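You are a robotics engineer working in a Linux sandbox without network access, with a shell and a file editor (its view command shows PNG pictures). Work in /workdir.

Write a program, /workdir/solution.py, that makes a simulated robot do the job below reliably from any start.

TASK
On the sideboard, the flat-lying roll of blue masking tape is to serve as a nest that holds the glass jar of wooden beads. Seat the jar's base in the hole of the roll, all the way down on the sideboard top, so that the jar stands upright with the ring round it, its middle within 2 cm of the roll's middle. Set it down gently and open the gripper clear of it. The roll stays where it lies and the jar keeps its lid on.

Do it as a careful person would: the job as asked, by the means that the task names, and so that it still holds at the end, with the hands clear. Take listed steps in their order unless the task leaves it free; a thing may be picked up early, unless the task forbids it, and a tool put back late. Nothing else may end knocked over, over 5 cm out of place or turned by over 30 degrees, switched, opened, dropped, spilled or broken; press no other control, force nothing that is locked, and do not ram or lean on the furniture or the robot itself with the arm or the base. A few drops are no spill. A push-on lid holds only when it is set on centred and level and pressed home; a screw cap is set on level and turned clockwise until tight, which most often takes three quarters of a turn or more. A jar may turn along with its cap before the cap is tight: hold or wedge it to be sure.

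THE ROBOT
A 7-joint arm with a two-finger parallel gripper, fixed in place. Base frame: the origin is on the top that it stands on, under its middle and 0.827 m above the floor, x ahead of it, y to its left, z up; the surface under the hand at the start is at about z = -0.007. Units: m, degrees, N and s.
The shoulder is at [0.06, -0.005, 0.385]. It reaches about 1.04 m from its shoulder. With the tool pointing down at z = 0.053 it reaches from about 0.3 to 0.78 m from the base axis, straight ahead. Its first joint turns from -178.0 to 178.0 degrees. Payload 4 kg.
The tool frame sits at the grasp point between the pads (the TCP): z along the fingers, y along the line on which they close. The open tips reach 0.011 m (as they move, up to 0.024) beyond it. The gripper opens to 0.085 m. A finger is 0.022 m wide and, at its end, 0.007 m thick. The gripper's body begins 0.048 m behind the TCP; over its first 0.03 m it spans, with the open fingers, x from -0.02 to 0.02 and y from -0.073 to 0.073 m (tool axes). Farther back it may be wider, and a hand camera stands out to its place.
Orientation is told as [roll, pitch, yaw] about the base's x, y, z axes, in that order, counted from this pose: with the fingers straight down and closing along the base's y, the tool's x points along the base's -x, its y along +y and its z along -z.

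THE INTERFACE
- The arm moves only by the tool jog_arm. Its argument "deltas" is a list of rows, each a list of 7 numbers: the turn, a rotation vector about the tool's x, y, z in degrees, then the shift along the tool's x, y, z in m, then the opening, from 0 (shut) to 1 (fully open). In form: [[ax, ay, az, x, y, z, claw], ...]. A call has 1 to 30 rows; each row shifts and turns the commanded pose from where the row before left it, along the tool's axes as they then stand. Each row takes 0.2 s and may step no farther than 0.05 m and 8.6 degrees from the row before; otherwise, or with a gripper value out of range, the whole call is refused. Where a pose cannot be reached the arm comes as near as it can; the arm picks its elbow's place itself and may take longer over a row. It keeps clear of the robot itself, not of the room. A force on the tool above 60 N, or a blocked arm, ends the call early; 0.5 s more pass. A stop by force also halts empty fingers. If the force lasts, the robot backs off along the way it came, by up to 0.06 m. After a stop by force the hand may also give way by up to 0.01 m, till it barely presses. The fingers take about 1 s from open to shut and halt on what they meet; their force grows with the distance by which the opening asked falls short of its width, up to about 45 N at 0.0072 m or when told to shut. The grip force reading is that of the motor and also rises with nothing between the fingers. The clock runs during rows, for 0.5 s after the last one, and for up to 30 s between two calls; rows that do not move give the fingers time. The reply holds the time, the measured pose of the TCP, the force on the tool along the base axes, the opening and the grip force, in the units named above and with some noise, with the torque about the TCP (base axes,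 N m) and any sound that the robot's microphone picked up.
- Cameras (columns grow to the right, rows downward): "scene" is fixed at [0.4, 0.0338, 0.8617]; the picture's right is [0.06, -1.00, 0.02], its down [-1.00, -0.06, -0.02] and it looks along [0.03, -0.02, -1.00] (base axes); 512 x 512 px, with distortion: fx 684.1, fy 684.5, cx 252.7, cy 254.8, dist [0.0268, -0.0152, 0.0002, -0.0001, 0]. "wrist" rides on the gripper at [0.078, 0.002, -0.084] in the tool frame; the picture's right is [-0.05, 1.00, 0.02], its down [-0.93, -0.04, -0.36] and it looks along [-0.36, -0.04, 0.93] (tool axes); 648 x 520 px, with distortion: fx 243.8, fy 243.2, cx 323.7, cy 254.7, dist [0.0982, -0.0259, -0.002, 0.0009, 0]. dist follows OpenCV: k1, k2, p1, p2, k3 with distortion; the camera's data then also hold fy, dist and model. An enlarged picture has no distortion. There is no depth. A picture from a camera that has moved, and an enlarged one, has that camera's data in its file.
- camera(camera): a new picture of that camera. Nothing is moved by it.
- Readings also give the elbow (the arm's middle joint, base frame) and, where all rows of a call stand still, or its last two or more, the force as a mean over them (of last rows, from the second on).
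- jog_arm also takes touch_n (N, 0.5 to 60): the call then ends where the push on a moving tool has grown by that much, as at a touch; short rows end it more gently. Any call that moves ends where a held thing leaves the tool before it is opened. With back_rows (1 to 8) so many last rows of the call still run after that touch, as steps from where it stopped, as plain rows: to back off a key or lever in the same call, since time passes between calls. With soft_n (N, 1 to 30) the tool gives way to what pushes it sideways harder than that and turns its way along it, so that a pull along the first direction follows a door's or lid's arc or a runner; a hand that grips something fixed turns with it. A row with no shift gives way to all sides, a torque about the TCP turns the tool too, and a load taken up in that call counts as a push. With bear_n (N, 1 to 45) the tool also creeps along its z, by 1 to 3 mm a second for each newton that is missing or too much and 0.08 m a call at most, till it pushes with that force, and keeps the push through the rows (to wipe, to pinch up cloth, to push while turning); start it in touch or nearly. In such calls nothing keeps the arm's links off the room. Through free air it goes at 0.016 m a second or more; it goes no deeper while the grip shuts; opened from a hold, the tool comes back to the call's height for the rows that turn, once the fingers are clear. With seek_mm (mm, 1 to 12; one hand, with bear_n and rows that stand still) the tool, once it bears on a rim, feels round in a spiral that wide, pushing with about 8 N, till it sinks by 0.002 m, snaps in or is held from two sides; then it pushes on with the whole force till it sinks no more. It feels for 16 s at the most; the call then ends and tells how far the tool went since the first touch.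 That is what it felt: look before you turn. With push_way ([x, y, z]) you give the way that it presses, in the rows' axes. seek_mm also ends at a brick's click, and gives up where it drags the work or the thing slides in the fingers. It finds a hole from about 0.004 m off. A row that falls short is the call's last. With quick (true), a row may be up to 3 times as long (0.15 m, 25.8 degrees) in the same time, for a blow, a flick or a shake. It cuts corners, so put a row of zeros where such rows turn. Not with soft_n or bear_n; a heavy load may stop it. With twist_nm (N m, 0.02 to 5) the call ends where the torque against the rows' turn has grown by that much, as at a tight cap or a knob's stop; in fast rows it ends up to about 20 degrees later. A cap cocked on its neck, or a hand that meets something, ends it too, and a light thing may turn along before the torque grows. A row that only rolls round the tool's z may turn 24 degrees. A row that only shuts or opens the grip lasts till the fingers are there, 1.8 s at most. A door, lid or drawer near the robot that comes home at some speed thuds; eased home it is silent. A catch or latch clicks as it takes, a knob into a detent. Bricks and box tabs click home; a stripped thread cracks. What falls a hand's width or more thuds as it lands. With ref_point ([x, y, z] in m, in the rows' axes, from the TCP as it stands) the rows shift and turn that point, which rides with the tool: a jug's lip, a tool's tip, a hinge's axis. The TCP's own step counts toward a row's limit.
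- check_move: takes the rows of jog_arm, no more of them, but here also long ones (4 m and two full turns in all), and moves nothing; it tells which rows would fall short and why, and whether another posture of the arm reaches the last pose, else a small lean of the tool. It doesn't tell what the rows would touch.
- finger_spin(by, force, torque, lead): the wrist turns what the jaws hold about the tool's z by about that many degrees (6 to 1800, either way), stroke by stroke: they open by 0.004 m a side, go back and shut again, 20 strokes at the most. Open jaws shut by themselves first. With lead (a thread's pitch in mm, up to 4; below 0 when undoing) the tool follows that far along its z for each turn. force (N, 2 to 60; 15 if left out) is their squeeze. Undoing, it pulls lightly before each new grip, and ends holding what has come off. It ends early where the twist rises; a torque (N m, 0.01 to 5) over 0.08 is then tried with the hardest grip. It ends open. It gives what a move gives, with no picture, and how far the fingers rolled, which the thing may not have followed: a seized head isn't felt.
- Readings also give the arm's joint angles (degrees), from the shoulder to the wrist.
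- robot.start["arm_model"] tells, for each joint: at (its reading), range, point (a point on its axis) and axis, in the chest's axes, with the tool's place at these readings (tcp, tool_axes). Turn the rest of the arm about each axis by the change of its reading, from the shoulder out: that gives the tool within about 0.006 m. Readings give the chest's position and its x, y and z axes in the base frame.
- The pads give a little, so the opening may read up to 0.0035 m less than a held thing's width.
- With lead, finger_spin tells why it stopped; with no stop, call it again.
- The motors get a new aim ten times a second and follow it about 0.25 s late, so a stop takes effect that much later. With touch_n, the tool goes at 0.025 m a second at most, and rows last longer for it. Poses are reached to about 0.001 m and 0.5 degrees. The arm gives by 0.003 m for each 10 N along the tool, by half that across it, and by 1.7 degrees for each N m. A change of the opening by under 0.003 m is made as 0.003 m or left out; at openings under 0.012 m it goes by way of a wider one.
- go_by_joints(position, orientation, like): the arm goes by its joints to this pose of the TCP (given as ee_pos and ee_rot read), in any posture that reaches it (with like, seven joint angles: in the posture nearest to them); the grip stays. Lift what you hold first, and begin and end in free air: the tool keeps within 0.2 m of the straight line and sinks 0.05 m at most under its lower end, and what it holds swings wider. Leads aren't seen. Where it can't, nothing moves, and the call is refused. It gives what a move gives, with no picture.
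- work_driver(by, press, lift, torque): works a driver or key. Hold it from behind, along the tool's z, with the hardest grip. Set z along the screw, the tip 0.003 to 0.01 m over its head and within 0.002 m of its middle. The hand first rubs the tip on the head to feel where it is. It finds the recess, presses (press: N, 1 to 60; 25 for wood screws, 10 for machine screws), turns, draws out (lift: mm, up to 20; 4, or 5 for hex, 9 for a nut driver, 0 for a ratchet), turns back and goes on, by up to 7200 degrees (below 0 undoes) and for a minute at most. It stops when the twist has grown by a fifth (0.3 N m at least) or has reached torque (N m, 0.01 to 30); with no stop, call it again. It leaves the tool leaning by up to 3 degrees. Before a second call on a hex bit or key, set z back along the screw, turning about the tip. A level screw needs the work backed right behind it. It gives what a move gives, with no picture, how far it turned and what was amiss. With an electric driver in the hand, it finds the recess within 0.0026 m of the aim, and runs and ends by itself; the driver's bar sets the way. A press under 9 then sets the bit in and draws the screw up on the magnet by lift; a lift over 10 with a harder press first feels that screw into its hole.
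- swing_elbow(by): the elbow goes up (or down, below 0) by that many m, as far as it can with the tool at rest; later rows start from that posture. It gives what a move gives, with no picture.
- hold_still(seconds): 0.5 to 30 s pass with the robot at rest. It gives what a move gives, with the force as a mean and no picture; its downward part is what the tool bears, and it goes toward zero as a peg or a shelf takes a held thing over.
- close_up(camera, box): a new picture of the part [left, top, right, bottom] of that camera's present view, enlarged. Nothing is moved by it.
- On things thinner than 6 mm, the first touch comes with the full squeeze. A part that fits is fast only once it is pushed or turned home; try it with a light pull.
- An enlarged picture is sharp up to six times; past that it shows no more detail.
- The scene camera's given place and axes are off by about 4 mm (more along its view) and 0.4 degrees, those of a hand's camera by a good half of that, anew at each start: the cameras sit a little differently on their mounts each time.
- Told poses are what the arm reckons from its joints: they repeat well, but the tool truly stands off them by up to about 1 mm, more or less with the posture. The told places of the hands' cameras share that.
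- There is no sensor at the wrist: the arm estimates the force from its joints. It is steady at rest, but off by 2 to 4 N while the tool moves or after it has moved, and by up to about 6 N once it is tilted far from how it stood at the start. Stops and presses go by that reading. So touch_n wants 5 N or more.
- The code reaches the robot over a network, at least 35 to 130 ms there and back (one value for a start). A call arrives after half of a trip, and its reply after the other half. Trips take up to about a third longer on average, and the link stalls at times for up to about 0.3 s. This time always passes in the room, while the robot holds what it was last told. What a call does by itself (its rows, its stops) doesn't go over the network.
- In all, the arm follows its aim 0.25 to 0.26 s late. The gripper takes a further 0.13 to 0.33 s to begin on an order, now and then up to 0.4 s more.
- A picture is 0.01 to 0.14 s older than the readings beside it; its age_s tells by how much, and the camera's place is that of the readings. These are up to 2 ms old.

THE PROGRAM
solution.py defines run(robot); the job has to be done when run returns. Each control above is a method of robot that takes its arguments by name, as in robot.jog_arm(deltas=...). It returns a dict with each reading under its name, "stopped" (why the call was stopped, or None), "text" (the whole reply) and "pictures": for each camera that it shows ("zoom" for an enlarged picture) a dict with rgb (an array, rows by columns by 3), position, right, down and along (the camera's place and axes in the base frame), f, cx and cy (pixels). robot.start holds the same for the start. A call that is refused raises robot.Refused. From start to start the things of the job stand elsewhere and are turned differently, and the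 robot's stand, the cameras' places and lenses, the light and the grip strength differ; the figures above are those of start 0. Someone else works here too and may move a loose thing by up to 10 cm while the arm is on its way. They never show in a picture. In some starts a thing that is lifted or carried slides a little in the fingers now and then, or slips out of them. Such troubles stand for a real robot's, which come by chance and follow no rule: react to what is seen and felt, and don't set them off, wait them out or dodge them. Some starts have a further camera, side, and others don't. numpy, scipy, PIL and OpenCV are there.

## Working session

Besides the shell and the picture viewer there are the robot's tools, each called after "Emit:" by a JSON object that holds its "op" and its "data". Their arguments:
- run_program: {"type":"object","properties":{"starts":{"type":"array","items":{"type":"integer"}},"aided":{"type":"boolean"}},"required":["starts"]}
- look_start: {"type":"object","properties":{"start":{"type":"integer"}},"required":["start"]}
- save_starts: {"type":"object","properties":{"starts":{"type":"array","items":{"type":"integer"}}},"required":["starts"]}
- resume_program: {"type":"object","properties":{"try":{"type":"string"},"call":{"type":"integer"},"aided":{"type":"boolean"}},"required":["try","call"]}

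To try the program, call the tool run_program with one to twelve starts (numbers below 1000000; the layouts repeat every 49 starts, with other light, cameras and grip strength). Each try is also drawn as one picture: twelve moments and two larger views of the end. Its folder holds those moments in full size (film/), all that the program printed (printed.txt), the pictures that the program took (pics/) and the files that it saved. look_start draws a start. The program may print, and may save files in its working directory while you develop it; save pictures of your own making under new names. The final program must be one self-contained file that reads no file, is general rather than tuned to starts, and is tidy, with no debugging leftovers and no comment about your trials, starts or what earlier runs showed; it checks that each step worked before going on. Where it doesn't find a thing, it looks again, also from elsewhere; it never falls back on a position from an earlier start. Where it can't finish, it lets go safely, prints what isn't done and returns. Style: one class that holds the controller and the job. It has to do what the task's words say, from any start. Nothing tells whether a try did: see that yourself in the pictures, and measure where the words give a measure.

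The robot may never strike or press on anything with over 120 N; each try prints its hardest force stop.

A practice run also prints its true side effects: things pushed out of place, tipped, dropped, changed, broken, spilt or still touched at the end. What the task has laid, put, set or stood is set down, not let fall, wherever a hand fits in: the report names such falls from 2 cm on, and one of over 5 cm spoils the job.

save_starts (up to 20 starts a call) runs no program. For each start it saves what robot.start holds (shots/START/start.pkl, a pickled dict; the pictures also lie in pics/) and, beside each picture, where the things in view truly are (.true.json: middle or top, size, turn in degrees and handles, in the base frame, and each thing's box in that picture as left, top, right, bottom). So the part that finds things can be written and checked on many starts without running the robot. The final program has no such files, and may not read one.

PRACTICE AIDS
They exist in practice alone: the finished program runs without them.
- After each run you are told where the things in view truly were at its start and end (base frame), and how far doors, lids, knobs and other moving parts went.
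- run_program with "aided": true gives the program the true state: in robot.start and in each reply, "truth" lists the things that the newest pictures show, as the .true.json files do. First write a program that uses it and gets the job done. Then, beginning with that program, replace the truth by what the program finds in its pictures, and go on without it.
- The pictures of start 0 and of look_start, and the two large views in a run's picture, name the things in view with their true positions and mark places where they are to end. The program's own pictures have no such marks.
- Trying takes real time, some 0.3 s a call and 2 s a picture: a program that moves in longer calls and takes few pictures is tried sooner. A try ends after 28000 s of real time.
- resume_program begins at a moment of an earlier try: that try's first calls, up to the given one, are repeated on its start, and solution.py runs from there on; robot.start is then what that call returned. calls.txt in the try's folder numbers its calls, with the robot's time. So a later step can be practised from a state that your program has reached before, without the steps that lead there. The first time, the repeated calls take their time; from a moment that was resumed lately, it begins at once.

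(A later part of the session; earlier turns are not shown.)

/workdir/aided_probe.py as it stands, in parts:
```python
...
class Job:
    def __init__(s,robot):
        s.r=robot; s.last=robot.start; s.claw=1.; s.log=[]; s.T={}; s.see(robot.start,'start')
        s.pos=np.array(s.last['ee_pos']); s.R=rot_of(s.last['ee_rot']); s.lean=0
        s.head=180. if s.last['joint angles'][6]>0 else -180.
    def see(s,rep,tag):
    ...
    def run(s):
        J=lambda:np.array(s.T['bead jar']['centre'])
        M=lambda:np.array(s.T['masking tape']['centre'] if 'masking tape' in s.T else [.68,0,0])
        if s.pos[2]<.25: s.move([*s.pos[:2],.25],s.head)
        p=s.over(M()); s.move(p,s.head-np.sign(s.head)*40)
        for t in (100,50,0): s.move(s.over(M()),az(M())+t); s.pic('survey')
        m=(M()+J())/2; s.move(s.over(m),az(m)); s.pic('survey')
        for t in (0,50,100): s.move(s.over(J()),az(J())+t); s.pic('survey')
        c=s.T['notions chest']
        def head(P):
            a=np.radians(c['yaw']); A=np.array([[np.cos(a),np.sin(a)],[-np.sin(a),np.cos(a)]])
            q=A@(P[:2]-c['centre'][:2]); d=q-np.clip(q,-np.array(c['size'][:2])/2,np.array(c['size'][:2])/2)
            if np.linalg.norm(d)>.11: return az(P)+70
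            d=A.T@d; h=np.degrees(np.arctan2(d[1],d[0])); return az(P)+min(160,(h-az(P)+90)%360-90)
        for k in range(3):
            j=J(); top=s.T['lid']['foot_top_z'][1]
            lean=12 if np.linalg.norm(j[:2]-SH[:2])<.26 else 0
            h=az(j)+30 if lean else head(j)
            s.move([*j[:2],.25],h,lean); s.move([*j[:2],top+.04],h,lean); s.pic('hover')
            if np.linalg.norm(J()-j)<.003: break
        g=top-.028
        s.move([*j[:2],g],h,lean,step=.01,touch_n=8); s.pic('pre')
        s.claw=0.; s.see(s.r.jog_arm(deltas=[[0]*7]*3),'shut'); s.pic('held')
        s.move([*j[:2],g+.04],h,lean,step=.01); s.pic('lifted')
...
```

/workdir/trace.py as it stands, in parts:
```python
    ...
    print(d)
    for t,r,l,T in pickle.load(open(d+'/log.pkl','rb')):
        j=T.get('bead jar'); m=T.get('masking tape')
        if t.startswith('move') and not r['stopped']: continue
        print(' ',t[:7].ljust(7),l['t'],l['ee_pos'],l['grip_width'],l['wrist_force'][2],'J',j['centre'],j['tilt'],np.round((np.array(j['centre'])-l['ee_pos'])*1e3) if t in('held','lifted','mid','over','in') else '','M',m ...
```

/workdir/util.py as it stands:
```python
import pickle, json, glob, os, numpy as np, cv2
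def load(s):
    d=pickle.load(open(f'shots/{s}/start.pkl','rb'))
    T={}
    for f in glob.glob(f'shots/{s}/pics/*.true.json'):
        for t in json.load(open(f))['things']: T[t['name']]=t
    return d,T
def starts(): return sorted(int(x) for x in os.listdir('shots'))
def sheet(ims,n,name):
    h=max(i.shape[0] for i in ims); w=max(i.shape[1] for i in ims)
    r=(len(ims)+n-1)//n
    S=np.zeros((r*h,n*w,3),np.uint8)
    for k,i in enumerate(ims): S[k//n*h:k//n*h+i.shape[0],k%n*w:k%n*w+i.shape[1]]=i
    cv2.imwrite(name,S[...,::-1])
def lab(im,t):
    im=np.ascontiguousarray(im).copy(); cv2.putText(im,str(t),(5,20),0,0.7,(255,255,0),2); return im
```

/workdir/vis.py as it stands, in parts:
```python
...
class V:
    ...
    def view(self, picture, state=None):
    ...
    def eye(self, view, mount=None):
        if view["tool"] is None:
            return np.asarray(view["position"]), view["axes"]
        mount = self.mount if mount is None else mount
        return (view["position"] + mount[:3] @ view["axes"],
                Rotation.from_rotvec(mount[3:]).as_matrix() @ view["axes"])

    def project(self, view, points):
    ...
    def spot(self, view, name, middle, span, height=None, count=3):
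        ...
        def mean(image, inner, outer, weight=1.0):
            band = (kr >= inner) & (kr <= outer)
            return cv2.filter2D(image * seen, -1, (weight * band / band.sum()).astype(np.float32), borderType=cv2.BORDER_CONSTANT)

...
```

```bash
cd /workdir; cat > t2.py <<'E'
from util import *
from vis import *
v=V(); ims=[]
for s,c in [(11,'side'),(11,'scene'),(12,'scene'),(25,'side'),(21,'side'),(33,'scene'),(24,'side'),(25,'wrist'),(32,'wrist'),(15,'scene'),(7,'scene'),(29,'wrist')]:
    d,T=load(s); p=d['pictures'][c]
    w=v.view(p,d if c=='wrist' else None)
    im=p['rgb'].copy(); im[w['open']==0]//=2; im[w['open']==0,1]+=40
    for k,(sc,cc) in enumerate(v.spot(w,'jar',np.array([0.06,0]),0.9)):
        a=np.linspace(0,6.28,20); P=np.c_[cc[0]+cc[3]*np.cos(a),cc[1]+cc[3]*np.sin(a),a*0+cc[2]]
        for u in v.project(w,P): cv2.circle(im,tuple(int(round(x)) for x in u),1,[(0,255,0),(255,0,0),(255,0,255)][k],-1)
    if im.shape[1]>700: im=im[:,100:748]
    ims.append(cv2.resize(lab(im,s),None,fx=.65,fy=.65,interpolation=cv2.INTER_AREA))
sheet(ims,4,'pics/a.png')
E
python3 t2.py
```

```text
(no output)
```

View /workdir/pics/a.png

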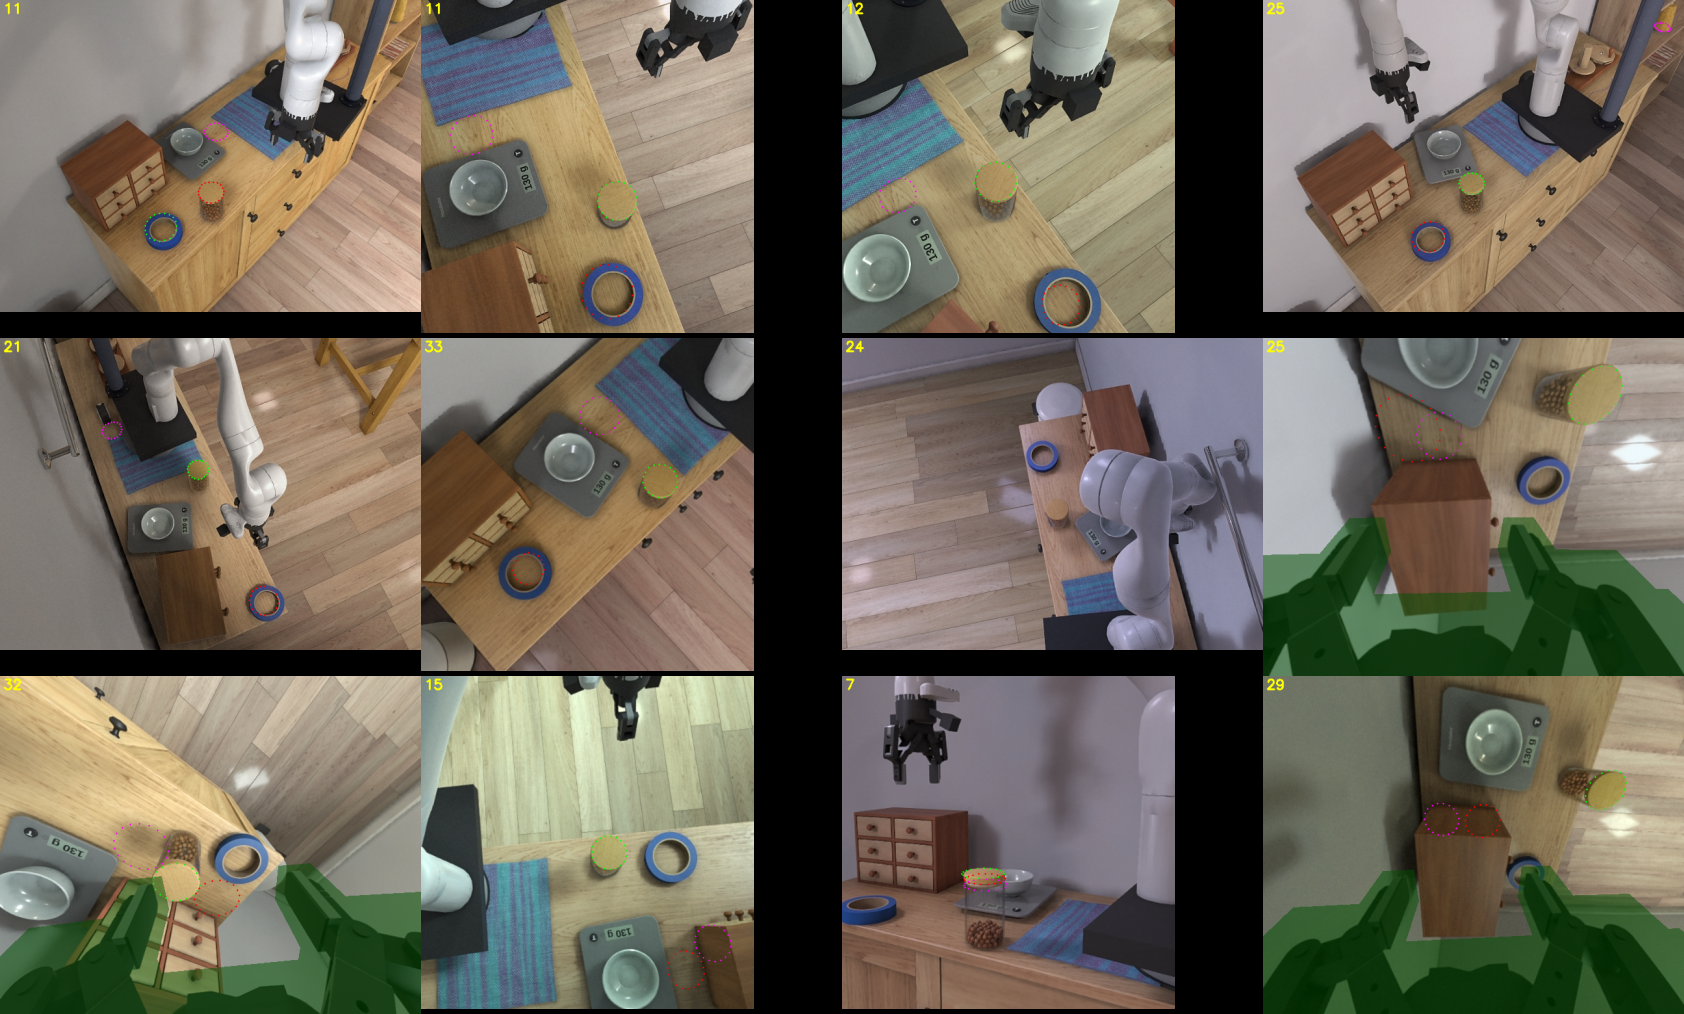

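```bash
cd /workdir; cat > core.py <<'E'
"""Seat the jar of beads in the hole of the roll of masking tape.

The roll's hole and the jar's lid are level circles. Each is measured from four wrist views,
which also give the camera's mounting error and a height map of what stands nearby. The jar
is gripped from above on its glass, carried low, centred by sight and lowered by touch.

A circle is an array (x, y, z, radius). The hand's attitude is a heading, the direction in
which its camera stands out, and a lean of the wrist toward that side, both in degrees.
"""
from itertools import product

import cv2
import numpy as np
from scipy.optimize import least_squares
from scipy.spatial import cKDTree
from scipy.spatial.transform import Rotation

UP = np.array([0.0, 0.0, 1.0])
FINGERS_DOWN = np.diag([-1.0, 1.0, -1.0])

# Rough height and radius of each thing's circle; they only set the scale of the search.
ROUGH = {"roll": (0.020, 0.041), "jar": (0.118, 0.035)}
ROLL_OUTSIDE = 1.38     # the roll's outer radius over that of the tape's inner edge
LID_SIDE = 0.009        # from the lid's upper edge to its lower edge

SURVEY_HEIGHT = 0.30
TRAVEL_HEIGHT = 0.25
HOVER = 0.04            # TCP over the lid, for a close look
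GRIP_DEPTH = 0.028      # TCP under the lid's edge: pads on the glass, knuckles off the lid
CARRY_GAP = 0.014       # the jar's base over the top of the roll
MAX_SLIDE = 0.016       # with more slide than this, too little of the pads is on the glass

# The hand as balls: x, y, z in the tool frame, and radius.
HAND = np.array([[0, 0.046, 0, 0.013], [0, -0.046, 0, 0.013],
                 [0, 0.054, -0.035, 0.021], [0, -0.054, -0.035, 0.021],
                 [0, 0.054, -0.07, 0.023], [0, -0.054, -0.07, 0.023],
                 [0, 0, -0.10, 0.045], [0, 0, -0.15, 0.048], [0, 0, -0.21, 0.05],
                 [0.085, 0, -0.10, 0.03], [-0.04, 0, -0.105, 0.026], [0.05, 0, -0.165, 0.045]])


class NestJob:
    """Controls the arm and does the job. A step that goes wrong raises RuntimeError."""

    def __init__(self, robot):
        self.robot = robot
        self.state = robot.start

        model = robot.start["arm_model"]
        shoulder, elbow, wrist = (np.array(model["point"][i]) for i in (1, 3, 5))
        upper, fore = np.linalg.norm(elbow - shoulder), np.linalg.norm(wrist - elbow)
        bend = np.radians(model["range"][3][1])
        self.shoulder = np.array([*model["point"][0][:2], shoulder[2]]) + robot.start["chest position"]
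        self.hand_length = np.linalg.norm(model["tcp"] - wrist)
        self.reach = (np.hypot(upper + fore * np.cos(bend), fore * np.sin(bend)) + 0.015,
                      upper + fore - 0.015)

        # The commanded pose. The heading counts on past a half turn, as the last joint does.
        self.place, self.axes = self.tool_pose()
        self.heading = self.bearing(self.place) + robot.start["joint angles"][6]
        self.lean = 0.0
        self.claw = 1.0
        self.adopt_measured_pose()

        self.mount = np.zeros(6)    # shift and turn that correct the wrist camera's given pose
        self.fixed_cameras = [name for name in robot.start["pictures"] if name != "wrist"]
        self.surveys = []           # every accepted survey, for the mount's sake
        self.latest = {}            # the newest survey of each thing
        self.table = None           # height of the sideboard top
        self.obstacles = None
        self.held = None            # how the jar sits in the hand

    # ---------------------------------------------------------------- motion

    @staticmethod
    def attitude(heading, lean):
        """The tool's axes, as columns, for a heading and a lean."""
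        turn = Rotation.from_euler("xyz", [0, -lean, heading + 180], degrees=True)
        return turn.as_matrix() @ FINGERS_DOWN

    @staticmethod
    def direction(degrees):
        return np.array([np.cos(np.radians(degrees)), np.sin(np.radians(degrees))])

    @staticmethod
    def apart(a, b):
        """Level distance between points."""
        return np.linalg.norm(np.asarray(a)[..., :2] - np.asarray(b)[..., :2], axis=-1)

    def bearing(self, point):
        return np.degrees(np.arctan2(point[1] - self.shoulder[1], point[0] - self.shoulder[0]))

    def tool_pose(self):
        """The measured place and axes of the tool."""
        turn = Rotation.from_euler("xyz", self.state["ee_rot"], degrees=True)
        return np.array(self.state["ee_pos"]), turn.as_matrix() @ FINGERS_DOWN

    def adopt_measured_pose(self):
        self.place, self.axes = self.tool_pose()
        _, pitch, yaw = self.state["ee_rot"]
        self.heading += (yaw - self.heading) % 360 - 180
        self.lean = -pitch

    def into_reach(self, place, heading, lean):
        """The nearest place of the same height that the arm reaches in this attitude."""
        wrist = place - self.hand_length * self.attitude(heading, lean)[:, 2] - self.shoulder
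        near, far = np.sqrt(np.maximum(np.square(self.reach) - wrist[2] ** 2, 0.2 ** 2))
        out = np.hypot(wrist[0], wrist[1])
        return place + np.append(wrist[:2], 0) * (np.clip(out, near, far) / out - 1)

    def move(self, place, heading=None, lean=None, speed=0.2, touch=None):
        """Go straight to a pose. Returns why the move was stopped, or None."""
        start = np.array([*self.place, self.heading, self.lean])
        goal = np.array([*place, self.heading if heading is None else heading,
                         self.lean if lean is None else lean])
        change = goal - start
        count = int(max(np.linalg.norm(change[:3]) / (0.2 * speed), np.linalg.norm(change[3:]) / 7)) + 1
        poses = np.linspace(start, goal, count + 1)[1:]
        options = {"touch_n": touch} if touch else {}
        for first in range(0, count, 30):
            rows = []
            for pose in poses[first:first + 30]:
                axes = self.attitude(*pose[3:])
                turn = Rotation.from_matrix(self.axes.T @ axes).as_rotvec(degrees=True)
                rows.append([*turn.tolist(), *((pose[:3] - self.place) @ self.axes).tolist(), self.claw])
                self.place, self.axes, self.heading, self.lean = pose[:3], axes, pose[3], pose[4]
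            try:
                self.state = self.robot.jog_arm(deltas=rows, **options)
            except self.robot.Refused as refusal:
                self.adopt_measured_pose()
                raise RuntimeError(f"a move was refused ({refusal})") from refusal
            if self.state["stopped"]:
                self.adopt_measured_pose()
                return self.state["stopped"]
        if np.linalg.norm(self.tool_pose()[0] - self.place) > 0.006:
            self.adopt_measured_pose()
            return "the arm fell short"
        return None

    def go(self, *pose, **options):
        """A move that has to arrive."""
        stopped = self.move(*pose, **options)
        if stopped:
            raise RuntimeError(f"a move did not arrive ({stopped})")

    def set_claw(self, opening):
        self.claw = opening
        self.state = self.robot.jog_arm(deltas=[[0, 0, 0, 0, 0, 0, opening]] * 3)

    def rise(self):
        """Go straight up off whatever is between the fingers, then on to the travel height."""
        for height, speed in ((min(self.place[2] + 0.06, TRAVEL_HEIGHT), 0.08), (TRAVEL_HEIGHT, 0.15)):
            if self.place[2] < height - 0.005:
                place = np.array([*self.place[:2], height])
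                self.move(self.into_reach(place, self.heading, self.lean), speed=speed)

    # -------------------------------------------------------------- pictures

    def look(self, camera="wrist"):
        return self.prepare(camera, self.robot.camera(camera=camera)["pictures"][camera])

    def prepare(self, camera, picture):
        """A picture with its log colours and a mask of what the hand does not hide."""
        view = dict(picture, on_wrist=camera == "wrist", tool=self.tool_pose())
        view["axes"] = np.array([picture[key] for key in ("right", "down", "along")], float)
        view["colour"] = np.log(cv2.GaussianBlur(picture["rgb"].astype(np.float32), (0, 0), 0.7) + 8)
        view["clear"] = np.ones(picture["rgb"].shape[:2], np.float32)
        if view["on_wrist"]:
            tcp, axes = view["tool"]
            boxes = [((-0.025, 0.025), (-0.08, 0.08), (-0.09, -0.046))]
            for side in (-1, 1):
                boxes += [((-0.014, 0.014), (side * 0.038, side * 0.058), (-0.03, 0.015)),
                          ((-0.022, 0.022), (side * 0.036, side * 0.08), (-0.06, -0.022))]
            for box in boxes:
                self.hide(view, tcp + np.array(list(product(*box))) @ axes.T)
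        return view

    def hide(self, view, points):
        """Mask out the convex body that these points span."""
        cv2.fillConvexPoly(view["clear"], cv2.convexHull(self.project(view, points).astype(np.int32)), 0)

    def eye(self, view, mount=None):
        """The camera's place and its axes, as rows, with the mounting error taken out."""
        if not view["on_wrist"]:
            return np.asarray(view["position"]), view["axes"]
        mount = self.mount if mount is None else mount
        return (view["position"] + mount[:3] @ view["axes"],
                Rotation.from_rotvec(mount[3:]).as_matrix() @ view["axes"])

    def project(self, view, points):
        place, axes = self.eye(view)
        local = (points - place) @ axes.T
        depth = np.maximum(local[..., 2], 1e-3)
        x, y = local[..., 0] / depth, local[..., 1] / depth
        k1, k2, p1, p2, k3 = view.get("dist", np.zeros(5))
        r2 = np.minimum(x * x + y * y, 3.0)
        in_field = r2 < 3.0
        gain = 1 + r2 * (k1 + r2 * (k2 + r2 * k3))
        u = x * gain + in_field * (2 * p1 * x * y + p2 * (r2 + 2 * x * x))
        v = y * gain + in_field * (2 * p2 * x * y + p1 * (r2 + 2 * y * y))
        pixels = [view["f"] * u + view["cx"], view.get("fy", view["f"]) * v + view["cy"]]
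        return np.stack(pixels, -1).clip(-9999, 9999)

    def sample(self, view, x, y, z):
        """Log colours at a grid of points, and which of the points are in sight."""
        pixels = self.project(view, np.stack(np.broadcast_arrays(x, y, z), -1)).astype(np.float32)
        colour = cv2.remap(view["colour"], pixels, None, cv2.INTER_LINEAR, borderMode=cv2.BORDER_REPLICATE)
        return colour, cv2.remap(view["clear"], pixels, None, cv2.INTER_LINEAR) > 0.99

    def at_height(self, view, circle, height):
        """The circle at another height that looks the same in this view."""
        apex = np.append(self.eye(view)[0], 0)
        return apex + (circle - apex) * (height - apex[2]) / (circle[2] - apex[2])

    # ------------------------------------------------------- finding circles

    def candidates(self, view, name, middle, span, height):
        """The likeliest circles of a thing within span of middle, as (score, circle)."""
        cell, radius = 0.002, ROUGH[name][1]
        steps = np.arange(-span - 0.09, span + 0.09, cell)
        x, y = np.meshgrid(middle[0] + steps, middle[1] + steps)
        colour, seen = self.sample(view, x, y, height)
        red, green, blue = cv2.split(colour)
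        kernel_x, kernel_y = np.meshgrid(*[np.arange(-45, 46) * cell] * 2)
        distance, angle = np.hypot(kernel_x, kernel_y), np.arctan2(kernel_y, kernel_x)

        def band(image, inner, outer, weight=1.0):
            """The image's mean over a ring round each point."""
            ring = (distance >= inner) & (distance <= outer)
            return cv2.filter2D((image * seen).astype(np.float32), -1, weight * ring / ring.sum(),
                                borderType=cv2.BORDER_CONSTANT)

        if name == "roll":
            # A blue ring with no blue inside or outside it.
            tape = np.clip((blue - red - 0.2) / 0.25, 0, 1)
            radii = radius * np.array([0.88, 0.96, 1.04, 1.12])
            scores = [(band(tape, 1.03 * r, 1.33 * r) - band(tape, 0.7 * r, 0.95 * r)
                       - band(tape, 1.65 * r, 1.9 * r)) / np.maximum(band(seen, 1.03 * r, 1.33 * r), 0.5)
                      for r in radii]
        else:
            # A plain, warm disc whose colour edges run round it.
            tone = np.dstack([0.5 * green, (red + green) / 2 - blue, red - green])
            dx, dy = (cv2.Sobel(tone, -1, *order, scale=0.125) for order in ((1, 0), (0, 1)))
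            energy = (dx * dx + dy * dy).sum(2) + 0.015 ** 2
            square, slant = (dx * dx - dy * dy).sum(2) / energy, (2 * dx * dy).sum(2) / energy
            warm = band((red - blue > 0.22) & (green - blue > 0.05), 0, 0.75 * radius) ** 2
            plain = np.clip(2 - band(np.minimum(np.sqrt(energy), 0.1), 0, 0.7 * radius) / 0.03, 0, 1)
            radii = radius * np.linspace(0.8, 1.25, 11)
            scores = [warm * plain * (band(square, r - 0.0015, r + 0.0015, np.cos(2 * angle))
                                      + band(slant, r - 0.0015, r + 0.0015, np.sin(2 * angle)))
                      for r in radii]

        best, size = np.max(scores, 0), np.argmax(scores, 0)
        best[np.hypot(x - middle[0], y - middle[1]) > span] = 0
        found = []
        while best.max() > 0.3 and len(found) < 4:
            peak = np.unravel_index(best.argmax(), best.shape)
            found.append((best[peak], np.array([x[peak], y[peak], height, radii[size[peak]]])))
            best[np.hypot(x - x[peak], y - y[peak]) < 0.03] = 0
        return found

    def trace(self, view, name, circle, keep_radius=False):
        """Fit a circle to the edge near it. Returns it and the share of it that lies on an edge."""
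        circle = np.array(circle, float)
        eye = self.eye(view)[0]
        pixel = max(np.linalg.norm(circle[:3] - eye) / view["f"], 0.0005)
        angles = np.linspace(0, 2 * np.pi, 120, endpoint=False)
        spokes = np.arange(len(angles))
        outward = np.c_[np.cos(angles), np.sin(angles)]
        design = np.c_[outward, np.full(len(angles), not keep_radius)]
        offsets, step = np.linspace(-0.006, 0.006, 81, retstep=True)
        for slack in (0.004, 0.0025, 0.0015):
            # Where the lid's side faces the camera, its outline is its lower edge.
            lower = (name == "jar") & (outward @ (eye[:2] - circle[:2]) > circle[3])
            x, y = (circle[i] + np.outer(outward[:, i], circle[3] + offsets) for i in (0, 1))
            colour, seen = self.sample(view, x, y, (circle[2] - LID_SIDE * lower)[:, None])
            level = np.exp(colour) / np.exp(colour).mean(1, keepdims=True)
            level = cv2.GaussianBlur(level, (0, 0), sigmaX=0.6 * pixel / step, sigmaY=0.7)
            red, green, blue = np.moveaxis(np.gradient(level, axis=1) * pixel / step, 2, 0)
            if name == "roll":
                edge = (blue - red) / 4
            else:
                edge = np.linalg.norm([0.4 * green, (red + green) / 2 - blue, red - green], axis=0)
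            peaks = edge * (edge >= np.maximum(np.roll(edge, 1, 1), np.roll(edge, -1, 1)))
            pick = (peaks * np.exp(-0.5 * (offsets / slack) ** 2))[:, 1:-1].argmax(1) + 1
            good = seen[spokes, pick] & (peaks[spokes, pick] > 0.015)
            if good.sum() < 20:
                return circle, 0.0
            weight = 1.0 * good
            for tolerance in (3, 2, 1, 1, 0.5, 0.5, 0.5):
                change = np.linalg.lstsq(design * weight[:, None], offsets[pick] * weight, rcond=None)[0]
                miss = (design @ change - offsets[pick]) / max(pixel, 0.001)
                weight = good / (1 + (miss / tolerance) ** 2)
            circle[[0, 1, 3]] += change
        return circle, float(np.mean(good & (np.abs(miss) < 0.7)))

    def find(self, view, name, middle, span, height=None):
        """The best circle of a thing in one view, as (score, circle), or (0, None)."""
        found = [(0.0, None)]
        for score, rough in self.candidates(view, name, middle, span, height or ROUGH[name][0]):
            circle, share = self.trace(view, name, rough)
            if name == "jar" and self.is_hole(view, circle):
                continue
            found.append(((score + share) / 2, circle))
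        return max(found, key=lambda entry: entry[0])

    def is_hole(self, view, circle):
        """Whether a wooden disc is just the sideboard, seen through the roll."""
        seen = self.at_height(view, circle, self.roll[2])
        return self.apart(seen, self.roll) < 0.025 and seen[3] < 1.12 * self.roll[3]

    # ------------------------------------------------------------- measuring

    @property
    def roll(self):
        return self.latest["roll"]["circle"]

    @property
    def jar(self):
        return self.latest["jar"]["circle"]

    def locate(self, name, views):
        """Find and measure a thing, going by these views first and then by new ones."""
        ahead = self.bearing(self.place)
        tried = []
        for swing in (None, 0, 30, -20, 55):
            if swing is not None:
                spot = self.shoulder[:2] + 0.42 * self.direction(ahead + swing)
                self.go([*spot, SURVEY_HEIGHT], ahead + swing + 100, 0)
                views = [self.look(camera) for camera in ["wrist", *self.fixed_cameras]]
            hints = [self.find(view, name, self.shoulder, 0.95) for view in views]
            for score, hint in sorted(hints, key=lambda entry: -entry[0]):
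                if score < 0.5 or sum(self.apart(hint, place) < 0.05 for place in tried) >= 2:
                    continue
                tried.append(hint)
                if self.survey(name, hint):
                    return
        raise RuntimeError(f"the {name} was not found")

    def survey(self, name, hint):
        """Measure a thing from the four corners of a rectangle. Returns whether the views agree."""
        bearing, out = self.bearing(hint), self.apart(hint, self.shoulder)
        middle = self.shoulder[:2] + np.clip(out, 0.30, 0.63) * self.direction(bearing)
        heading = bearing + np.interp(out, [0.3, 0.6], [70, 105])
        first = 45 if self.heading - self.bearing(self.place) > heading - bearing else -45
        views, sightings = [], []
        for shift, turn in ((0.03, first), (-0.035, first), (-0.035, -first), (0.03, -first)):
            self.go([*(middle + shift * self.direction(heading)), SURVEY_HEIGHT], heading + turn, 0)
            views.append(self.look())
            score, circle = self.find(views[-1], name, hint, 0.14)
            if score > 0.55:
                sightings.append(self.sighting(views[-1], circle))

        choices = [sightings] + [sightings[:i] + sightings[i + 1:] for i in range(len(sightings))]
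        for chosen in choices:
            survey = {"name": name, "views": views, "sightings": chosen,
                      "circle": np.array([*hint[:2], *ROUGH[name]])}
            if len(chosen) >= 3 and self.adjust(self.surveys + [survey]):
                self.surveys.append(survey)
                self.latest[name] = survey
                return True
        return False

    def sighting(self, view, circle):
        """A circle as the camera saw it: its middle in the camera's axes, and its radius."""
        place, axes = self.eye(view)
        return view, np.linalg.solve(axes.T, circle[:3] - place), circle[3]

    def adjust(self, surveys):
        """Fit the camera's mount and the circles to all sightings; keep the fit if it is sound."""
        def misses(unknowns):
            rows = [unknowns[:3] / 0.003, unknowns[3:6] / np.radians(0.25)]
            for survey, circle in zip(surveys, unknowns[6:].reshape(-1, 4)):
                for view, middle, radius in survey["sightings"]:
                    place, axes = self.eye(view, unknowns[:6])
                    ray = middle @ axes
                    scale = (circle[2] - place[2]) / ray[2]
                    rows.append(np.append((place + scale * ray - circle[:3])[:2],
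                                          scale * radius - circle[3]) / 0.0004)
            return np.concatenate(rows)

        fit = least_squares(misses, np.concatenate([self.mount] + [s["circle"] for s in surveys]),
                            x_scale=0.01)
        circles = fit.x[6:].reshape(-1, 4)
        oddness = np.abs(circles[:, 2:] - [ROUGH[s["name"]] for s in surveys]) / [0.05, 0.009]
        if np.abs(fit.fun).max() > 4 or oddness.max() > 1:
            return False
        self.mount = fit.x[:6]
        for survey, circle in zip(surveys, circles):
            survey["circle"] = circle
        return True

    def point_cloud(self, views):
        """Points on textured surfaces: each view is matched with its two neighbours, level by level."""
        focal, half = 170, 190
        slope_x, slope_y = np.meshgrid(*[np.arange(-half, half + 1) / focal] * 2)
        eyes = [self.eye(view)[0] for view in views]
        textures, contrasts = [], []
        for view, eye in zip(views, eyes):
            colour, seen = self.sample(view, eye[0] + slope_x, eye[1] + slope_y, eye[2] - 1)
            grey = colour.mean(2)
            detail = (grey - cv2.GaussianBlur(grey, (0, 0), 2.5))
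            detail *= cv2.erode(seen.astype(np.uint8), np.ones((9, 9)))
            contrasts.append(np.abs(detail))
            textures.append(detail / np.sqrt(cv2.blur(detail * detail, (7, 7)) + 0.006 ** 2))

        clouds = []
        for own, (eye, texture) in enumerate(zip(eyes, textures)):
            nearness = np.linspace(0.7, 7.5, 130)
            power = cv2.blur(texture * texture, (9, 9)) + 0.02
            match = np.ones((len(nearness), *texture.shape), np.float32)
            for other, (level, depth) in product((own - 1, (own + 1) % len(views)), enumerate(1 / nearness)):
                other_depth = depth + eyes[other][2] - eye[2]
                scale = depth / other_depth
                shift = half * (1 - scale) + focal * (eye - eyes[other])[:2] / other_depth
                moved = cv2.warpAffine(textures[other], np.c_[scale * np.eye(2), shift], texture.shape,
                                       flags=cv2.INTER_LINEAR | cv2.WARP_INVERSE_MAP)
                likeness = cv2.blur(texture * moved, (9, 9))
                likeness /= np.sqrt(power * (cv2.blur(moved * moved, (9, 9)) + 0.02))
                np.minimum(match[level], likeness, out=match[level])
            best, level = match.max(0), match.argmax(0)
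            match[np.abs(np.arange(len(nearness))[:, None, None] - level) <= 4] = 0
            sure = (best > 0.7) & (best > match.max(0) + 0.15) & (contrasts[own] > 0.008)
            rays = np.c_[slope_x[sure], slope_y[sure], -np.ones(sure.sum())]
            clouds.append(eye + rays / nearness[level[sure], None])

        # A point counts only where another view's matching has found points as well.
        kept = []
        for own, cloud in enumerate(clouds):
            others = cKDTree(np.vstack(clouds[:own] + clouds[own + 1:]))
            kept.append(cloud[others.query(cloud, k=[6], distance_upper_bound=0.006)[0][:, 0] < 0.006])
        return np.vstack(kept)

    def map_surroundings(self):
        """Measure the sideboard's height, and model everything else on it as solid columns."""
        points = np.vstack([self.point_cloud(survey["views"]) for survey in self.latest.values()])
        in_roll = (self.apart(points, self.roll) < ROLL_OUTSIDE * self.roll[3] + 0.015)
        in_jar = self.apart(points, self.jar) < self.jar[3] + 0.012
        points = points[~(in_roll & (points[:, 2] < self.roll[2] + 0.02)) & ~in_jar]
        level = points[np.abs(points[:, 2] - (self.roll[2] - 0.027)) < 0.012, 2]
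        self.table = np.mean(level) if len(level) > 200 else self.roll[2] - 0.027

        cell = 0.005
        tops = np.unique(np.round(points[points[:, 2] > self.table + 0.013] / cell), axis=0)
        columns = np.vstack([tops[tops[:, 2] >= drop] - drop * UP for drop in range(0, 52, 2)])
        self.obstacles = cKDTree(cell * np.unique(columns, axis=0))

    # -------------------------------------------------------------- planning

    def clearance(self, place, heading, lean, with_jar=False):
        """The least gap between the hand, or the jar in it, and the things around."""
        balls = np.c_[place + HAND[:, :3] @ self.attitude(heading, lean).T, HAND[:, 3]]
        if with_jar:
            drops = np.linspace(0, self.jar[2] - self.table - 0.02, 5) - GRIP_DEPTH
            balls = np.vstack([balls, [[*(place - drop * UP), self.jar[3]] for drop in drops]])
        gaps = self.obstacles.query(balls[:, :3], distance_upper_bound=0.12)[0] - balls[:, 3]
        return min(gaps.min(), 0.06)

    def best_heading(self, spot, lean):
        """The heading that reaches a spot with most room for the hand, as (cost, heading)."""
        low = np.array([*spot[:2], self.jar[2] - GRIP_DEPTH])
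        high = np.array([*spot[:2], self.jar[2] + HOVER])
        options = [(np.inf, None)]
        for turn in range(-160, 161, 10):
            heading = self.bearing(spot) + turn
            if all(self.apart(self.into_reach(p, heading, lean), p) < 0.001 for p in (low, high)):
                gap = self.clearance(low, heading, lean)
                options.append(((max(0.045 - gap, 0) / 0.015) ** 2 + abs(turn - 70) / 150, heading))
        return min(options, key=lambda option: option[0])

    def plan_grip(self):
        """The heading at the jar, and a lean that suits both the jar's place and the roll's."""
        options = []
        for lean in (0, 10, 16, 22, 30):
            cost, heading = self.best_heading(self.jar, lean)
            options.append((cost + self.best_heading(self.roll, lean)[0] + lean / 10, heading, lean))
        cost, heading, lean = min(options, key=lambda option: option[0])
        if np.isinf(cost):
            raise RuntimeError("the jar or the roll is out of reach")
        return heading, lean

    def plan_route(self, spot):
        """Poses (x, y, heading) that take the jar to a spot, past the things around."""
        heading = self.best_heading(spot, self.lean)[1]
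        if heading is None:
            raise RuntimeError("the place for the jar is out of reach in this grip")
        start, end = np.array([*self.place[:2], self.heading]), np.array([*spot[:2], heading])
        across = np.array([start[1] - end[1], end[0] - start[0], 0]) / max(self.apart(start, end), 1e-6)
        standing = self.jar[2] - GRIP_DEPTH

        def cost(via):
            poses = np.vstack([np.linspace(start, via, 9), np.linspace(via, end, 9)])
            gaps = np.array([[self.clearance(np.array([*pose[:2], z]), pose[2], self.lean, with_jar=True)
                              for z in (standing + 0.035, standing)] for pose in poses])
            tight = np.maximum([0.025, 0.005] - gaps, 0) @ [10, 1]
            return self.apart(start, via) + self.apart(via, end) + tight.max() + tight.mean()

        vias = [start + (end - start) * [along, along, turned] + aside * across
                for aside in (0, 0.02, -0.02, 0.04, -0.04, 0.07, -0.07, 0.11, -0.11)
                for along, turned in ((0.5, 0.5), (0.25, 0), (0.25, 0.5), (0.75, 0.5), (0.75, 1))]
        return [min(vias, key=lambda via: round(cost(via), 3)), end]

    # ---------------------------------------------------- the jar in the hand

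    def lid_profile(self, view):
        """Colour steps down the side of the held jar that faces the camera, a quarter mm apart."""
        tcp, axes = view["tool"]
        top = tcp + axes @ self.held["lid"]
        outward = self.jar[3] * self.direction(self.heading + np.linspace(-35, 35, 29))
        heights = top[2] + np.arange(0.012, -0.06, -0.00025)[:, None]
        colour = self.sample(view, top[0] + outward[0], top[1] + outward[1], heights)[0]
        red, green, blue = np.gradient(cv2.GaussianBlur(colour, (1, 0), 0, sigmaY=2), axis=0).mean(1).T
        return np.c_[0.4 * green, (red + green) / 2 - blue].astype(np.float32)

    def check_hold(self):
        """Make sure of the grip and measure how far the jar has slid. Returns the view taken."""
        if self.state["grip_width"] < self.held["width"] - 0.008:
            raise RuntimeError("the jar slipped out of the fingers")
        view = self.look()
        match = cv2.matchTemplate(self.lid_profile(view), self.held["profile"][32:112], cv2.TM_CCORR_NORMED)
        self.held["slide"] = (int(match.argmax()) - 32) * 0.00025
        base = self.jar_base()
        rim = base[:2] + (self.jar[3] + 0.001) * self.direction(np.arange(0, 360, 15)).T
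        top = base[2] + self.held["height"]
        self.hide(view, np.array([[*point, z] for point in rim for z in (base[2] + 0.003, top)]))
        return view

    def jar_base(self):
        """Where the middle of the held jar's base is."""
        tcp, axes = self.tool_pose()
        return tcp + axes @ self.held["base"] - self.held["slide"] * UP

    def place_for(self, base):
        """The place to command so that the held jar's base comes to this point."""
        return self.place + base - self.jar_base()

    # --------------------------------------------------------------- the job

    def pick_up(self):
        """Grip the jar. Returns False, with the hand still open, if it is no longer there."""
        heading, lean = self.plan_grip()
        self.go(self.into_reach(np.array([*self.jar[:2], TRAVEL_HEIGHT]), heading, lean), heading, lean)
        self.go(self.jar[:3] + HOVER * UP, speed=0.1)
        view = self.look()
        circle, share = self.trace(view, "jar", self.jar)
        sightings = self.latest["jar"]["sightings"]
        sightings.append(self.sighting(view, circle))
        if share < 0.5 or not self.adjust(self.surveys):
            sightings.pop()
            return False

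        self.go(self.jar[:3] + 0.025 * UP, speed=0.05)
        self.go(self.jar[:3] - GRIP_DEPTH * UP, speed=0.05, touch=8)
        circle, share = self.trace(self.look(), "jar", self.jar, keep_radius=True)
        if share < 0.2 or self.apart(circle, self.jar) > 0.004:
            return False

        self.set_claw(0.0)
        if self.state["grip_width"] > 2 * self.jar[3] + 0.0025:
            # The knuckles have met the lid before the pads met the glass.
            self.set_claw(1.0)
            self.go(self.place + 0.006 * UP, speed=0.03)
            self.set_claw(0.0)
        if abs(self.state["grip_width"] - 2 * self.jar[3]) > 0.006:
            raise RuntimeError("the fingers did not close on the jar")

        tcp, axes = self.tool_pose()
        height = min(s["circle"][2] for s in self.surveys if s["name"] == "jar") - self.table
        self.held = {"width": self.state["grip_width"], "height": height, "slide": 0.0,
                     "lid": (self.jar[:3] - tcp) @ axes, "base": (self.jar[:3] - height * UP - tcp) @ axes}
        self.held["profile"] = self.lid_profile(self.look())
        return True

    def keep_aloft(self, max_slide):
        """Bring the jar's base to just over the height of the roll. Returns the last view."""
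        view = self.check_hold()
        for _ in range(4):
            if self.held["slide"] > max_slide:
                raise RuntimeError("the jar has slid too far in the fingers")
            missing = self.roll[2] + CARRY_GAP - self.jar_base()[2]
            if missing < 0.003:
                break
            self.go(self.place + missing * UP, speed=0.05)
            view = self.check_hold()
        return view

    def carry(self, spot, max_slide=MAX_SLIDE):
        """Take the jar to over a spot in stages, short ones above the roll, checking the hold."""
        route = self.plan_route(spot)
        view = self.keep_aloft(max_slide)
        for goal in route:
            share = 0
            while share < 1:
                here = np.array([*self.place[:2], self.heading])
                to_roll = self.apart(here, self.roll) - ROLL_OUTSIDE * self.roll[3] - self.jar[3]
                stage, left = np.clip(to_roll - 0.005, 0.035, 0.12), self.apart(here, goal)
                share = 1 if left < stage + 0.01 else stage / left
                x, y, heading = here + share * (goal - here)
                self.go([x, y, self.place[2]], heading, speed=0.08)
                view = self.keep_aloft(max_slide)
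        return view

    def sight_roll(self, view):
        """Where the roll lies now, going by a view with the jar in the hand."""
        circle, share = self.trace(view, "roll", self.roll, keep_radius=True)
        if share > 0.3:
            return circle
        for _, rough in self.candidates(view, "roll", self.roll, 0.14, self.roll[2]):
            circle, share = self.trace(view, "roll", [*rough[:3], self.roll[3]], keep_radius=True)
            if share > 0.2:
                return circle
        for camera in self.fixed_cameras:
            score, circle = self.find(self.look(camera), "roll", self.roll, 0.14, self.roll[2])
            if score > 0.35:
                return np.array([*circle[:3], self.roll[3]])
        raise RuntimeError("the roll is no longer in sight")

    def centre_over_roll(self, view):
        """Follow the roll until the wrist camera shows it right under the jar."""
        for _ in range(4):
            self.latest["roll"] = dict(self.latest["roll"], circle=self.sight_roll(view))
            if self.apart(self.roll, self.jar_base()) < 0.008:
                return
            view = self.carry(self.roll)
        raise RuntimeError("the jar could not be centred over the roll")

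    def lower(self):
        """Lower the jar slowly until it bears on something. Returns its height over the sideboard."""
        for _ in range(3):
            drop = self.jar_base()[2] - self.table + 0.008
            if self.move(self.place - drop * UP, speed=0.012, touch=6):
                self.check_hold()
                return self.jar_base()[2] - self.table
        raise RuntimeError("the jar met nothing to stand on")

    def seat(self):
        """Carry the jar to the roll and lower it through the hole, down to the sideboard."""
        view = self.carry(self.roll)
        for nudge, turn in ((0, 0), (0, 0), (0.003, 0), (0.003, 180), (0.003, 90), (0.003, 270)):
            self.centre_over_roll(view)
            aim = self.roll[:2] + nudge * self.direction(self.heading + turn)
            for gap in (0.009, 0.005):
                self.go(self.place_for([*aim, self.roll[2] + gap]), speed=0.02)
            if self.lower() < 0.007:
                return
            view = self.keep_aloft(MAX_SLIDE)
        raise RuntimeError("the jar would not go into the roll")

    def free_spot(self):
        """The nearest bare place on the way back to where the jar was picked up."""
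        for spot in np.linspace(self.place[:2], self.jar[:2], 25):
            place = np.array([*spot, self.jar[2] - GRIP_DEPTH])
            if (self.apart(spot, self.roll) > ROLL_OUTSIDE * self.roll[3] + self.jar[3] + 0.008
                    and self.clearance(place, self.heading, self.lean, with_jar=True) > 0.012):
                return spot
        return self.jar[:2]

    def let_go(self):
        self.held = None
        self.set_claw(1.0)
        if self.state["grip_width"] < 0.082:
            self.state = self.robot.hold_still(seconds=1.0)
        self.rise()

    def back_out(self):
        """After a setback, stand the jar on the bare top if it is still held, and clear the hand."""
        if self.held and self.state["grip_width"] > self.held["width"] - 0.008:
            try:
                spot = self.free_spot()
                if self.apart(spot, self.place) > 0.005:
                    self.carry(spot, max_slide=np.inf)
                self.lower()
            except RuntimeError as setback:
                print(f"While setting the jar down: {setback}.")
        if self.state["grip_width"] < 0.04:
            self.rise()
        self.let_go()

    def is_seated(self):
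        """Whether the measured lid is over the roll's middle and as low as on the bare top."""
        lowest = min(survey["circle"][2] for survey in self.surveys if survey["name"] == "jar")
        return self.apart(self.jar, self.roll) < 0.008 and self.jar[2] < lowest + 0.008

    def run(self):
        views = [self.prepare(*entry) for entry in self.robot.start["pictures"].items()]
        trouble = "the jar was not seen standing in the roll"
        self.rise()
        for rounds_left in reversed(range(8)):
            try:
                self.locate("roll", views)
                fixed = [self.look(camera) for camera in self.fixed_cameras]
                self.locate("jar", fixed + self.latest["roll"]["views"][::3])
                if self.is_seated():
                    print("Done: the jar stands in the roll, "
                          f"{1000 * self.apart(self.jar, self.roll):.0f} mm off its middle.")
                    return
                if not rounds_left:
                    break
                self.map_surroundings()
                if self.pick_up():
                    self.seat()
                self.let_go()
            except RuntimeError as setback:
                trouble = str(setback)
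                print(f"Setback: {trouble}.")
                self.back_out()
            views = [self.look(camera) for camera in ["wrist", *self.fixed_cameras]]
        print(f"Not done: the jar is not seated in the roll, because {trouble}.")


def run(robot):
    NestJob(robot).run()
E
cat > t3.py <<'E'
from util import *
from core import *
import sys,time,types
def job_from(L):
    r=types.SimpleNamespace(start=L[0][1]); return NestJob(r)
def drawmap(j,T,pts=None,route=None):
    c=(j.jar[:2]+j.roll[:2])/2; S=600; k=800
    im=np.full((S*3//4,S,3),255,np.uint8)
    px=lambda P:(int(S/2+(P[0]-c[0])*k),int(S*.28-(P[1]-c[1])*k))
    O=j.obstacles.data; O=O[np.argsort(O[:,2])]
    col=cv2.applyColorMap(np.clip(O[:,2]/.22*255,0,255).astype(np.uint8)[:,None],cv2.COLORMAP_JET)[:,0,::-1]
    for p,q in zip(O,col): cv2.circle(im,px(p),2,tuple(int(x) for x in q),-1)
    for n in ('notions chest','kitchen scale'):
        if n in T:
            t=T[n]; B=cv2.boxPoints((tuple(t['centre'][:2]),tuple(t['size'][:2]),t['yaw']))
            cv2.polylines(im,[np.array([px(b) for b in B])],True,(0,0,0))
    cv2.circle(im,px(j.jar),int(j.jar[3]*k),(200,150,0)); cv2.circle(im,px(j.roll),int(j.roll[3]*1.38*k),(0,0,200))
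    h,l=j.plan_grip(); j.place=j.jar[:3].copy(); j.heading=h; j.lean=l; t0=time.time(); R=j.plan_route(j.roll)
    print('  plan',round(h-j.bearing(j.jar)),l,round(R[1][2]-j.bearing(j.roll)),round(time.time()-t0,2))
    for P in ([*j.jar[:2],h],R[1]):
        for b in HAND: cv2.circle(im,px(np.array([*P[:2],0])+j.attitude(P[2],l)@b[:3]),int(b[3]*k),(150,150,150))
    cv2.polylines(im,[np.array([px(j.jar),px(R[0]),px(R[1])])],False,(255,0,255))
    return im
if __name__=='__main__':
  ims=[]
  for d in sorted(glob.glob('runs/004*')):
    L=pickle.load(open(d+'/log.pkl','rb')); j=job_from(L); V={}
    for t,r,l,T in L[1:]:
        if 'wrist' in r.get('pictures',{}):
            j.state=l; V.setdefault(t,[]).append(j.prepare('wrist',r['pictures']['wrist'])); V[t][-1]['st']=l
            if t=='hover': T0=T
    print(d)
    for name,key,vs in (('roll','masking tape',V['survey'][:4]),('jar','lid',V['survey'][3:]+V['hover'])):
        tr=np.array([*T0[key]['centre'][:2],T0[key]['foot_top_z'][1],T0[key]['size'][0]/2])
        F=[j.find(v,name,tr,.14) for v in vs]
        s={'name':name,'views':vs[:3] if name=='roll' else vs[1:4],'sightings':[j.sighting(v,f[1]) for v,f in zip(vs,F) if f[0]>.55],'circle':np.array([*tr[:2],*ROUGH[name]]),'tr':tr}
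        ok=j.adjust(j.surveys+[s]); j.surveys.append(s); j.latest[name]=s
        print('  ',name,[round(float(f[0]),2) for f in F],ok,[np.round((q['circle']-q['tr'])*1e3,1) for q in j.surveys],np.round(j.mount*1e3,1))
    c,q=j.trace(V['pre'][0],'jar',j.jar,True); print('   pre',np.round((c-j.jar)*1e3,1),q)
    t0=time.time(); j.map_surroundings(); print('   table',round(j.table-T0['masking tape']['foot_top_z'][0],4),time.time()-t0)
    v=V['held'][0]; j.state=v['st']; j.adopt_measured_pose(); tcp,axes=j.tool_pose(); height=j.jar[2]-j.table
    j.held={"width": j.state["grip_width"], "height": height, "slide": 0.0,"lid": (j.jar[:3] - tcp) @ axes, "base": (j.jar[:3] - height * UP - tcp) @ axes}
    j.held['profile']=j.lid_profile(v); out=''
    for t in ('lifted','mid','over','in'):
        v=V[t][0]; j.state=v['st']; j.adopt_measured_pose(); j.look=lambda:v; j.check_hold()
        m=cv2.matchTemplate(j.lid_profile(v), j.held["profile"][32:112], cv2.TM_CCORR_NORMED).max()
        out+=f" {t} {j.held['slide']*1e3:.1f} ({m:.2f})"
        if t=='over': c,q=j.trace(v,'roll',j.roll,True); out+=f' roll {np.round((c-j.roll)[:2]*1e3,1)} {q:.2f}'
    print('  ',out)
    ims.append(lab(drawmap(j,T0),d[-7:]))
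  sheet(ims,3,'pics/a.png')
E
python3 t3.py
```

```text
runs/004_start0
   roll [0.94, 0.95, 0.96, 0.96] True [array([  0.6,   0.3,  -1.2, -15.3])] [-0.8  2.   0.8  1.7  0.7 -0.6]
   jar [0.95, 0.96, 0.97, 0.95, 0.93] True [array([  0.6,   0.2,  -0.1, -15.4]), array([ 0.2,  0.4, -1.4, -0.4])] [ 0.5  2.2  0.8  2.1  3.8 -0.5]
   pre [-0.1  0.1  0.   0. ] 0.24166666666666667
   table -0.0018 2.4681899547576904
    lifted 0.2 (0.99) mid -0.8 (0.97) over 0.2 (0.96) roll [-0.2  0.3] 0.48 in 0.0 (0.96)
  plan 110 10 70 0.16
runs/004_start16
   roll [0.99, 1.0, 0.99, 1.0] True [array([  1.1,   0.4,   0. , -15.3])] [-1.3  1.5  0.7  1.2  0.5  1.3]
   jar [0.91, 0.92, 0.94, 0.97, 0.94] True [array([  1.1,   0.4,   1. , -15.3]), array([ 1.2,  0.3, -0.7, -0.5])] [-1.4  1.9  0.   1.4  0.2  1.7]
   pre [1.1 0.7 0.  0. ] 0.20833333333333334
   table 0.0019 2.5696358680725098
    lifted 10.0 (0.96) mid 9.8 (0.95) over 9.8 (0.93) roll [-0.1  0.1] 0.52 in 9.8 (0.95)
  plan 40 10 30 0.18
runs/004_start17
   roll [1.0, 1.0, 1.0, 1.0] True [array([  0.4,  -0.8,  -3.1, -15.2])] [-0.7  1.3  0.5  1.2  0.9 -1.1]
   jar [0.91, 0.94, 0.98, 0.98, 0.91] True [array([  0.2,  -0.9,  -1.9, -15.3]), array([ 0.1,  0.2, -1.7, -0.1])] [-0.8  2.4  1.1 -0.9  1.2 -1.4]
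   pre [0.1 0.1 0.  0. ] 0.24166666666666667
   table -0.0027 2.434823751449585
    lifted -0.2 (1.00) mid 0.2 (0.96) over 0.2 (0.95) roll [-0.  -0.2] 0.49 in -0.2 (0.92)
  plan 50 0 70 0.19
runs/004_start21
   roll [0.92, 0.96, 0.97, 0.0] True [array([  0.6,  -1.8,  -4.6, -13.7])] [ 1.3  0.1  0.1  0.1 -1.  -0.3]
   jar [0.94, 0.92, 0.96, 0.97, 0.94] True [array([  0.4,  -0.3,   1.6, -14.4]), array([ 0.1,  0.3,  0.6, -0.2])] [ 2.3  2.   1.2 -1.7  2.2 -0.6]
   pre [-0.3  0.3  0.   0. ] 0.2833333333333333
   table 0.0015 2.3136212825775146
    lifted 0.8 (0.99) mid 0.0 (0.99) over 0.2 (0.98) roll [-0.3  0.4] 0.50 in 0.5 (0.94)
  plan 20 10 110 0.2
runs/004_start23
   roll [1.0, 1.0, 1.0, 1.0] True [array([  0.3,   0.7,   4.1, -15.2])] [ 1.   2.   0.7  1.9 -1.7  2.6]
   jar [0.85, 0.95, 0.96, 0.93, 0.94] True [array([  0.2,   0.6,   4.4, -15.2]), array([-0.1,  0.3,  3.6, -0. ])] [ 1.3  1.8  0.7  2.6 -0.4  1.4]
   pre [0.2 0.3 0.  0. ] 0.21666666666666667
   table 0.0079 2.498122215270996
    lifted 0.2 (1.00) mid 0.5 (0.98) over 0.0 (0.97) roll [ 0.2 -0.3] 0.51 in 0.0 (0.94)
  plan -60 10 60 0.16
runs/004_start4
   roll [0.96, 0.97, 0.89, 0.0] True [array([  4.8,  -0.1, -12.5, -14.3])] [ 0.8 -0.1  0.   0.2 -0.7 -0.2]
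   jar [0.8, 0.82, 0.71, 0.65, 0.79] True [array([ -0.2,  -0.2,  -0.3, -15.8]), array([ 0.5,  0.9, -1.8, -0.7])] [ 0.5  2.5  1.2 -0.1 -1.3 -1. ]
   pre [-0.5  0.1  0.   0. ] 0.23333333333333334
   table 0.0008 2.1607561111450195
    lifted 0.2 (0.99) mid 0.0 (0.99) over 0.2 (0.94) roll [-0.5 -0.3] 0.58 in 0.5 (0.94)
  plan 50 16 150 0.21
```

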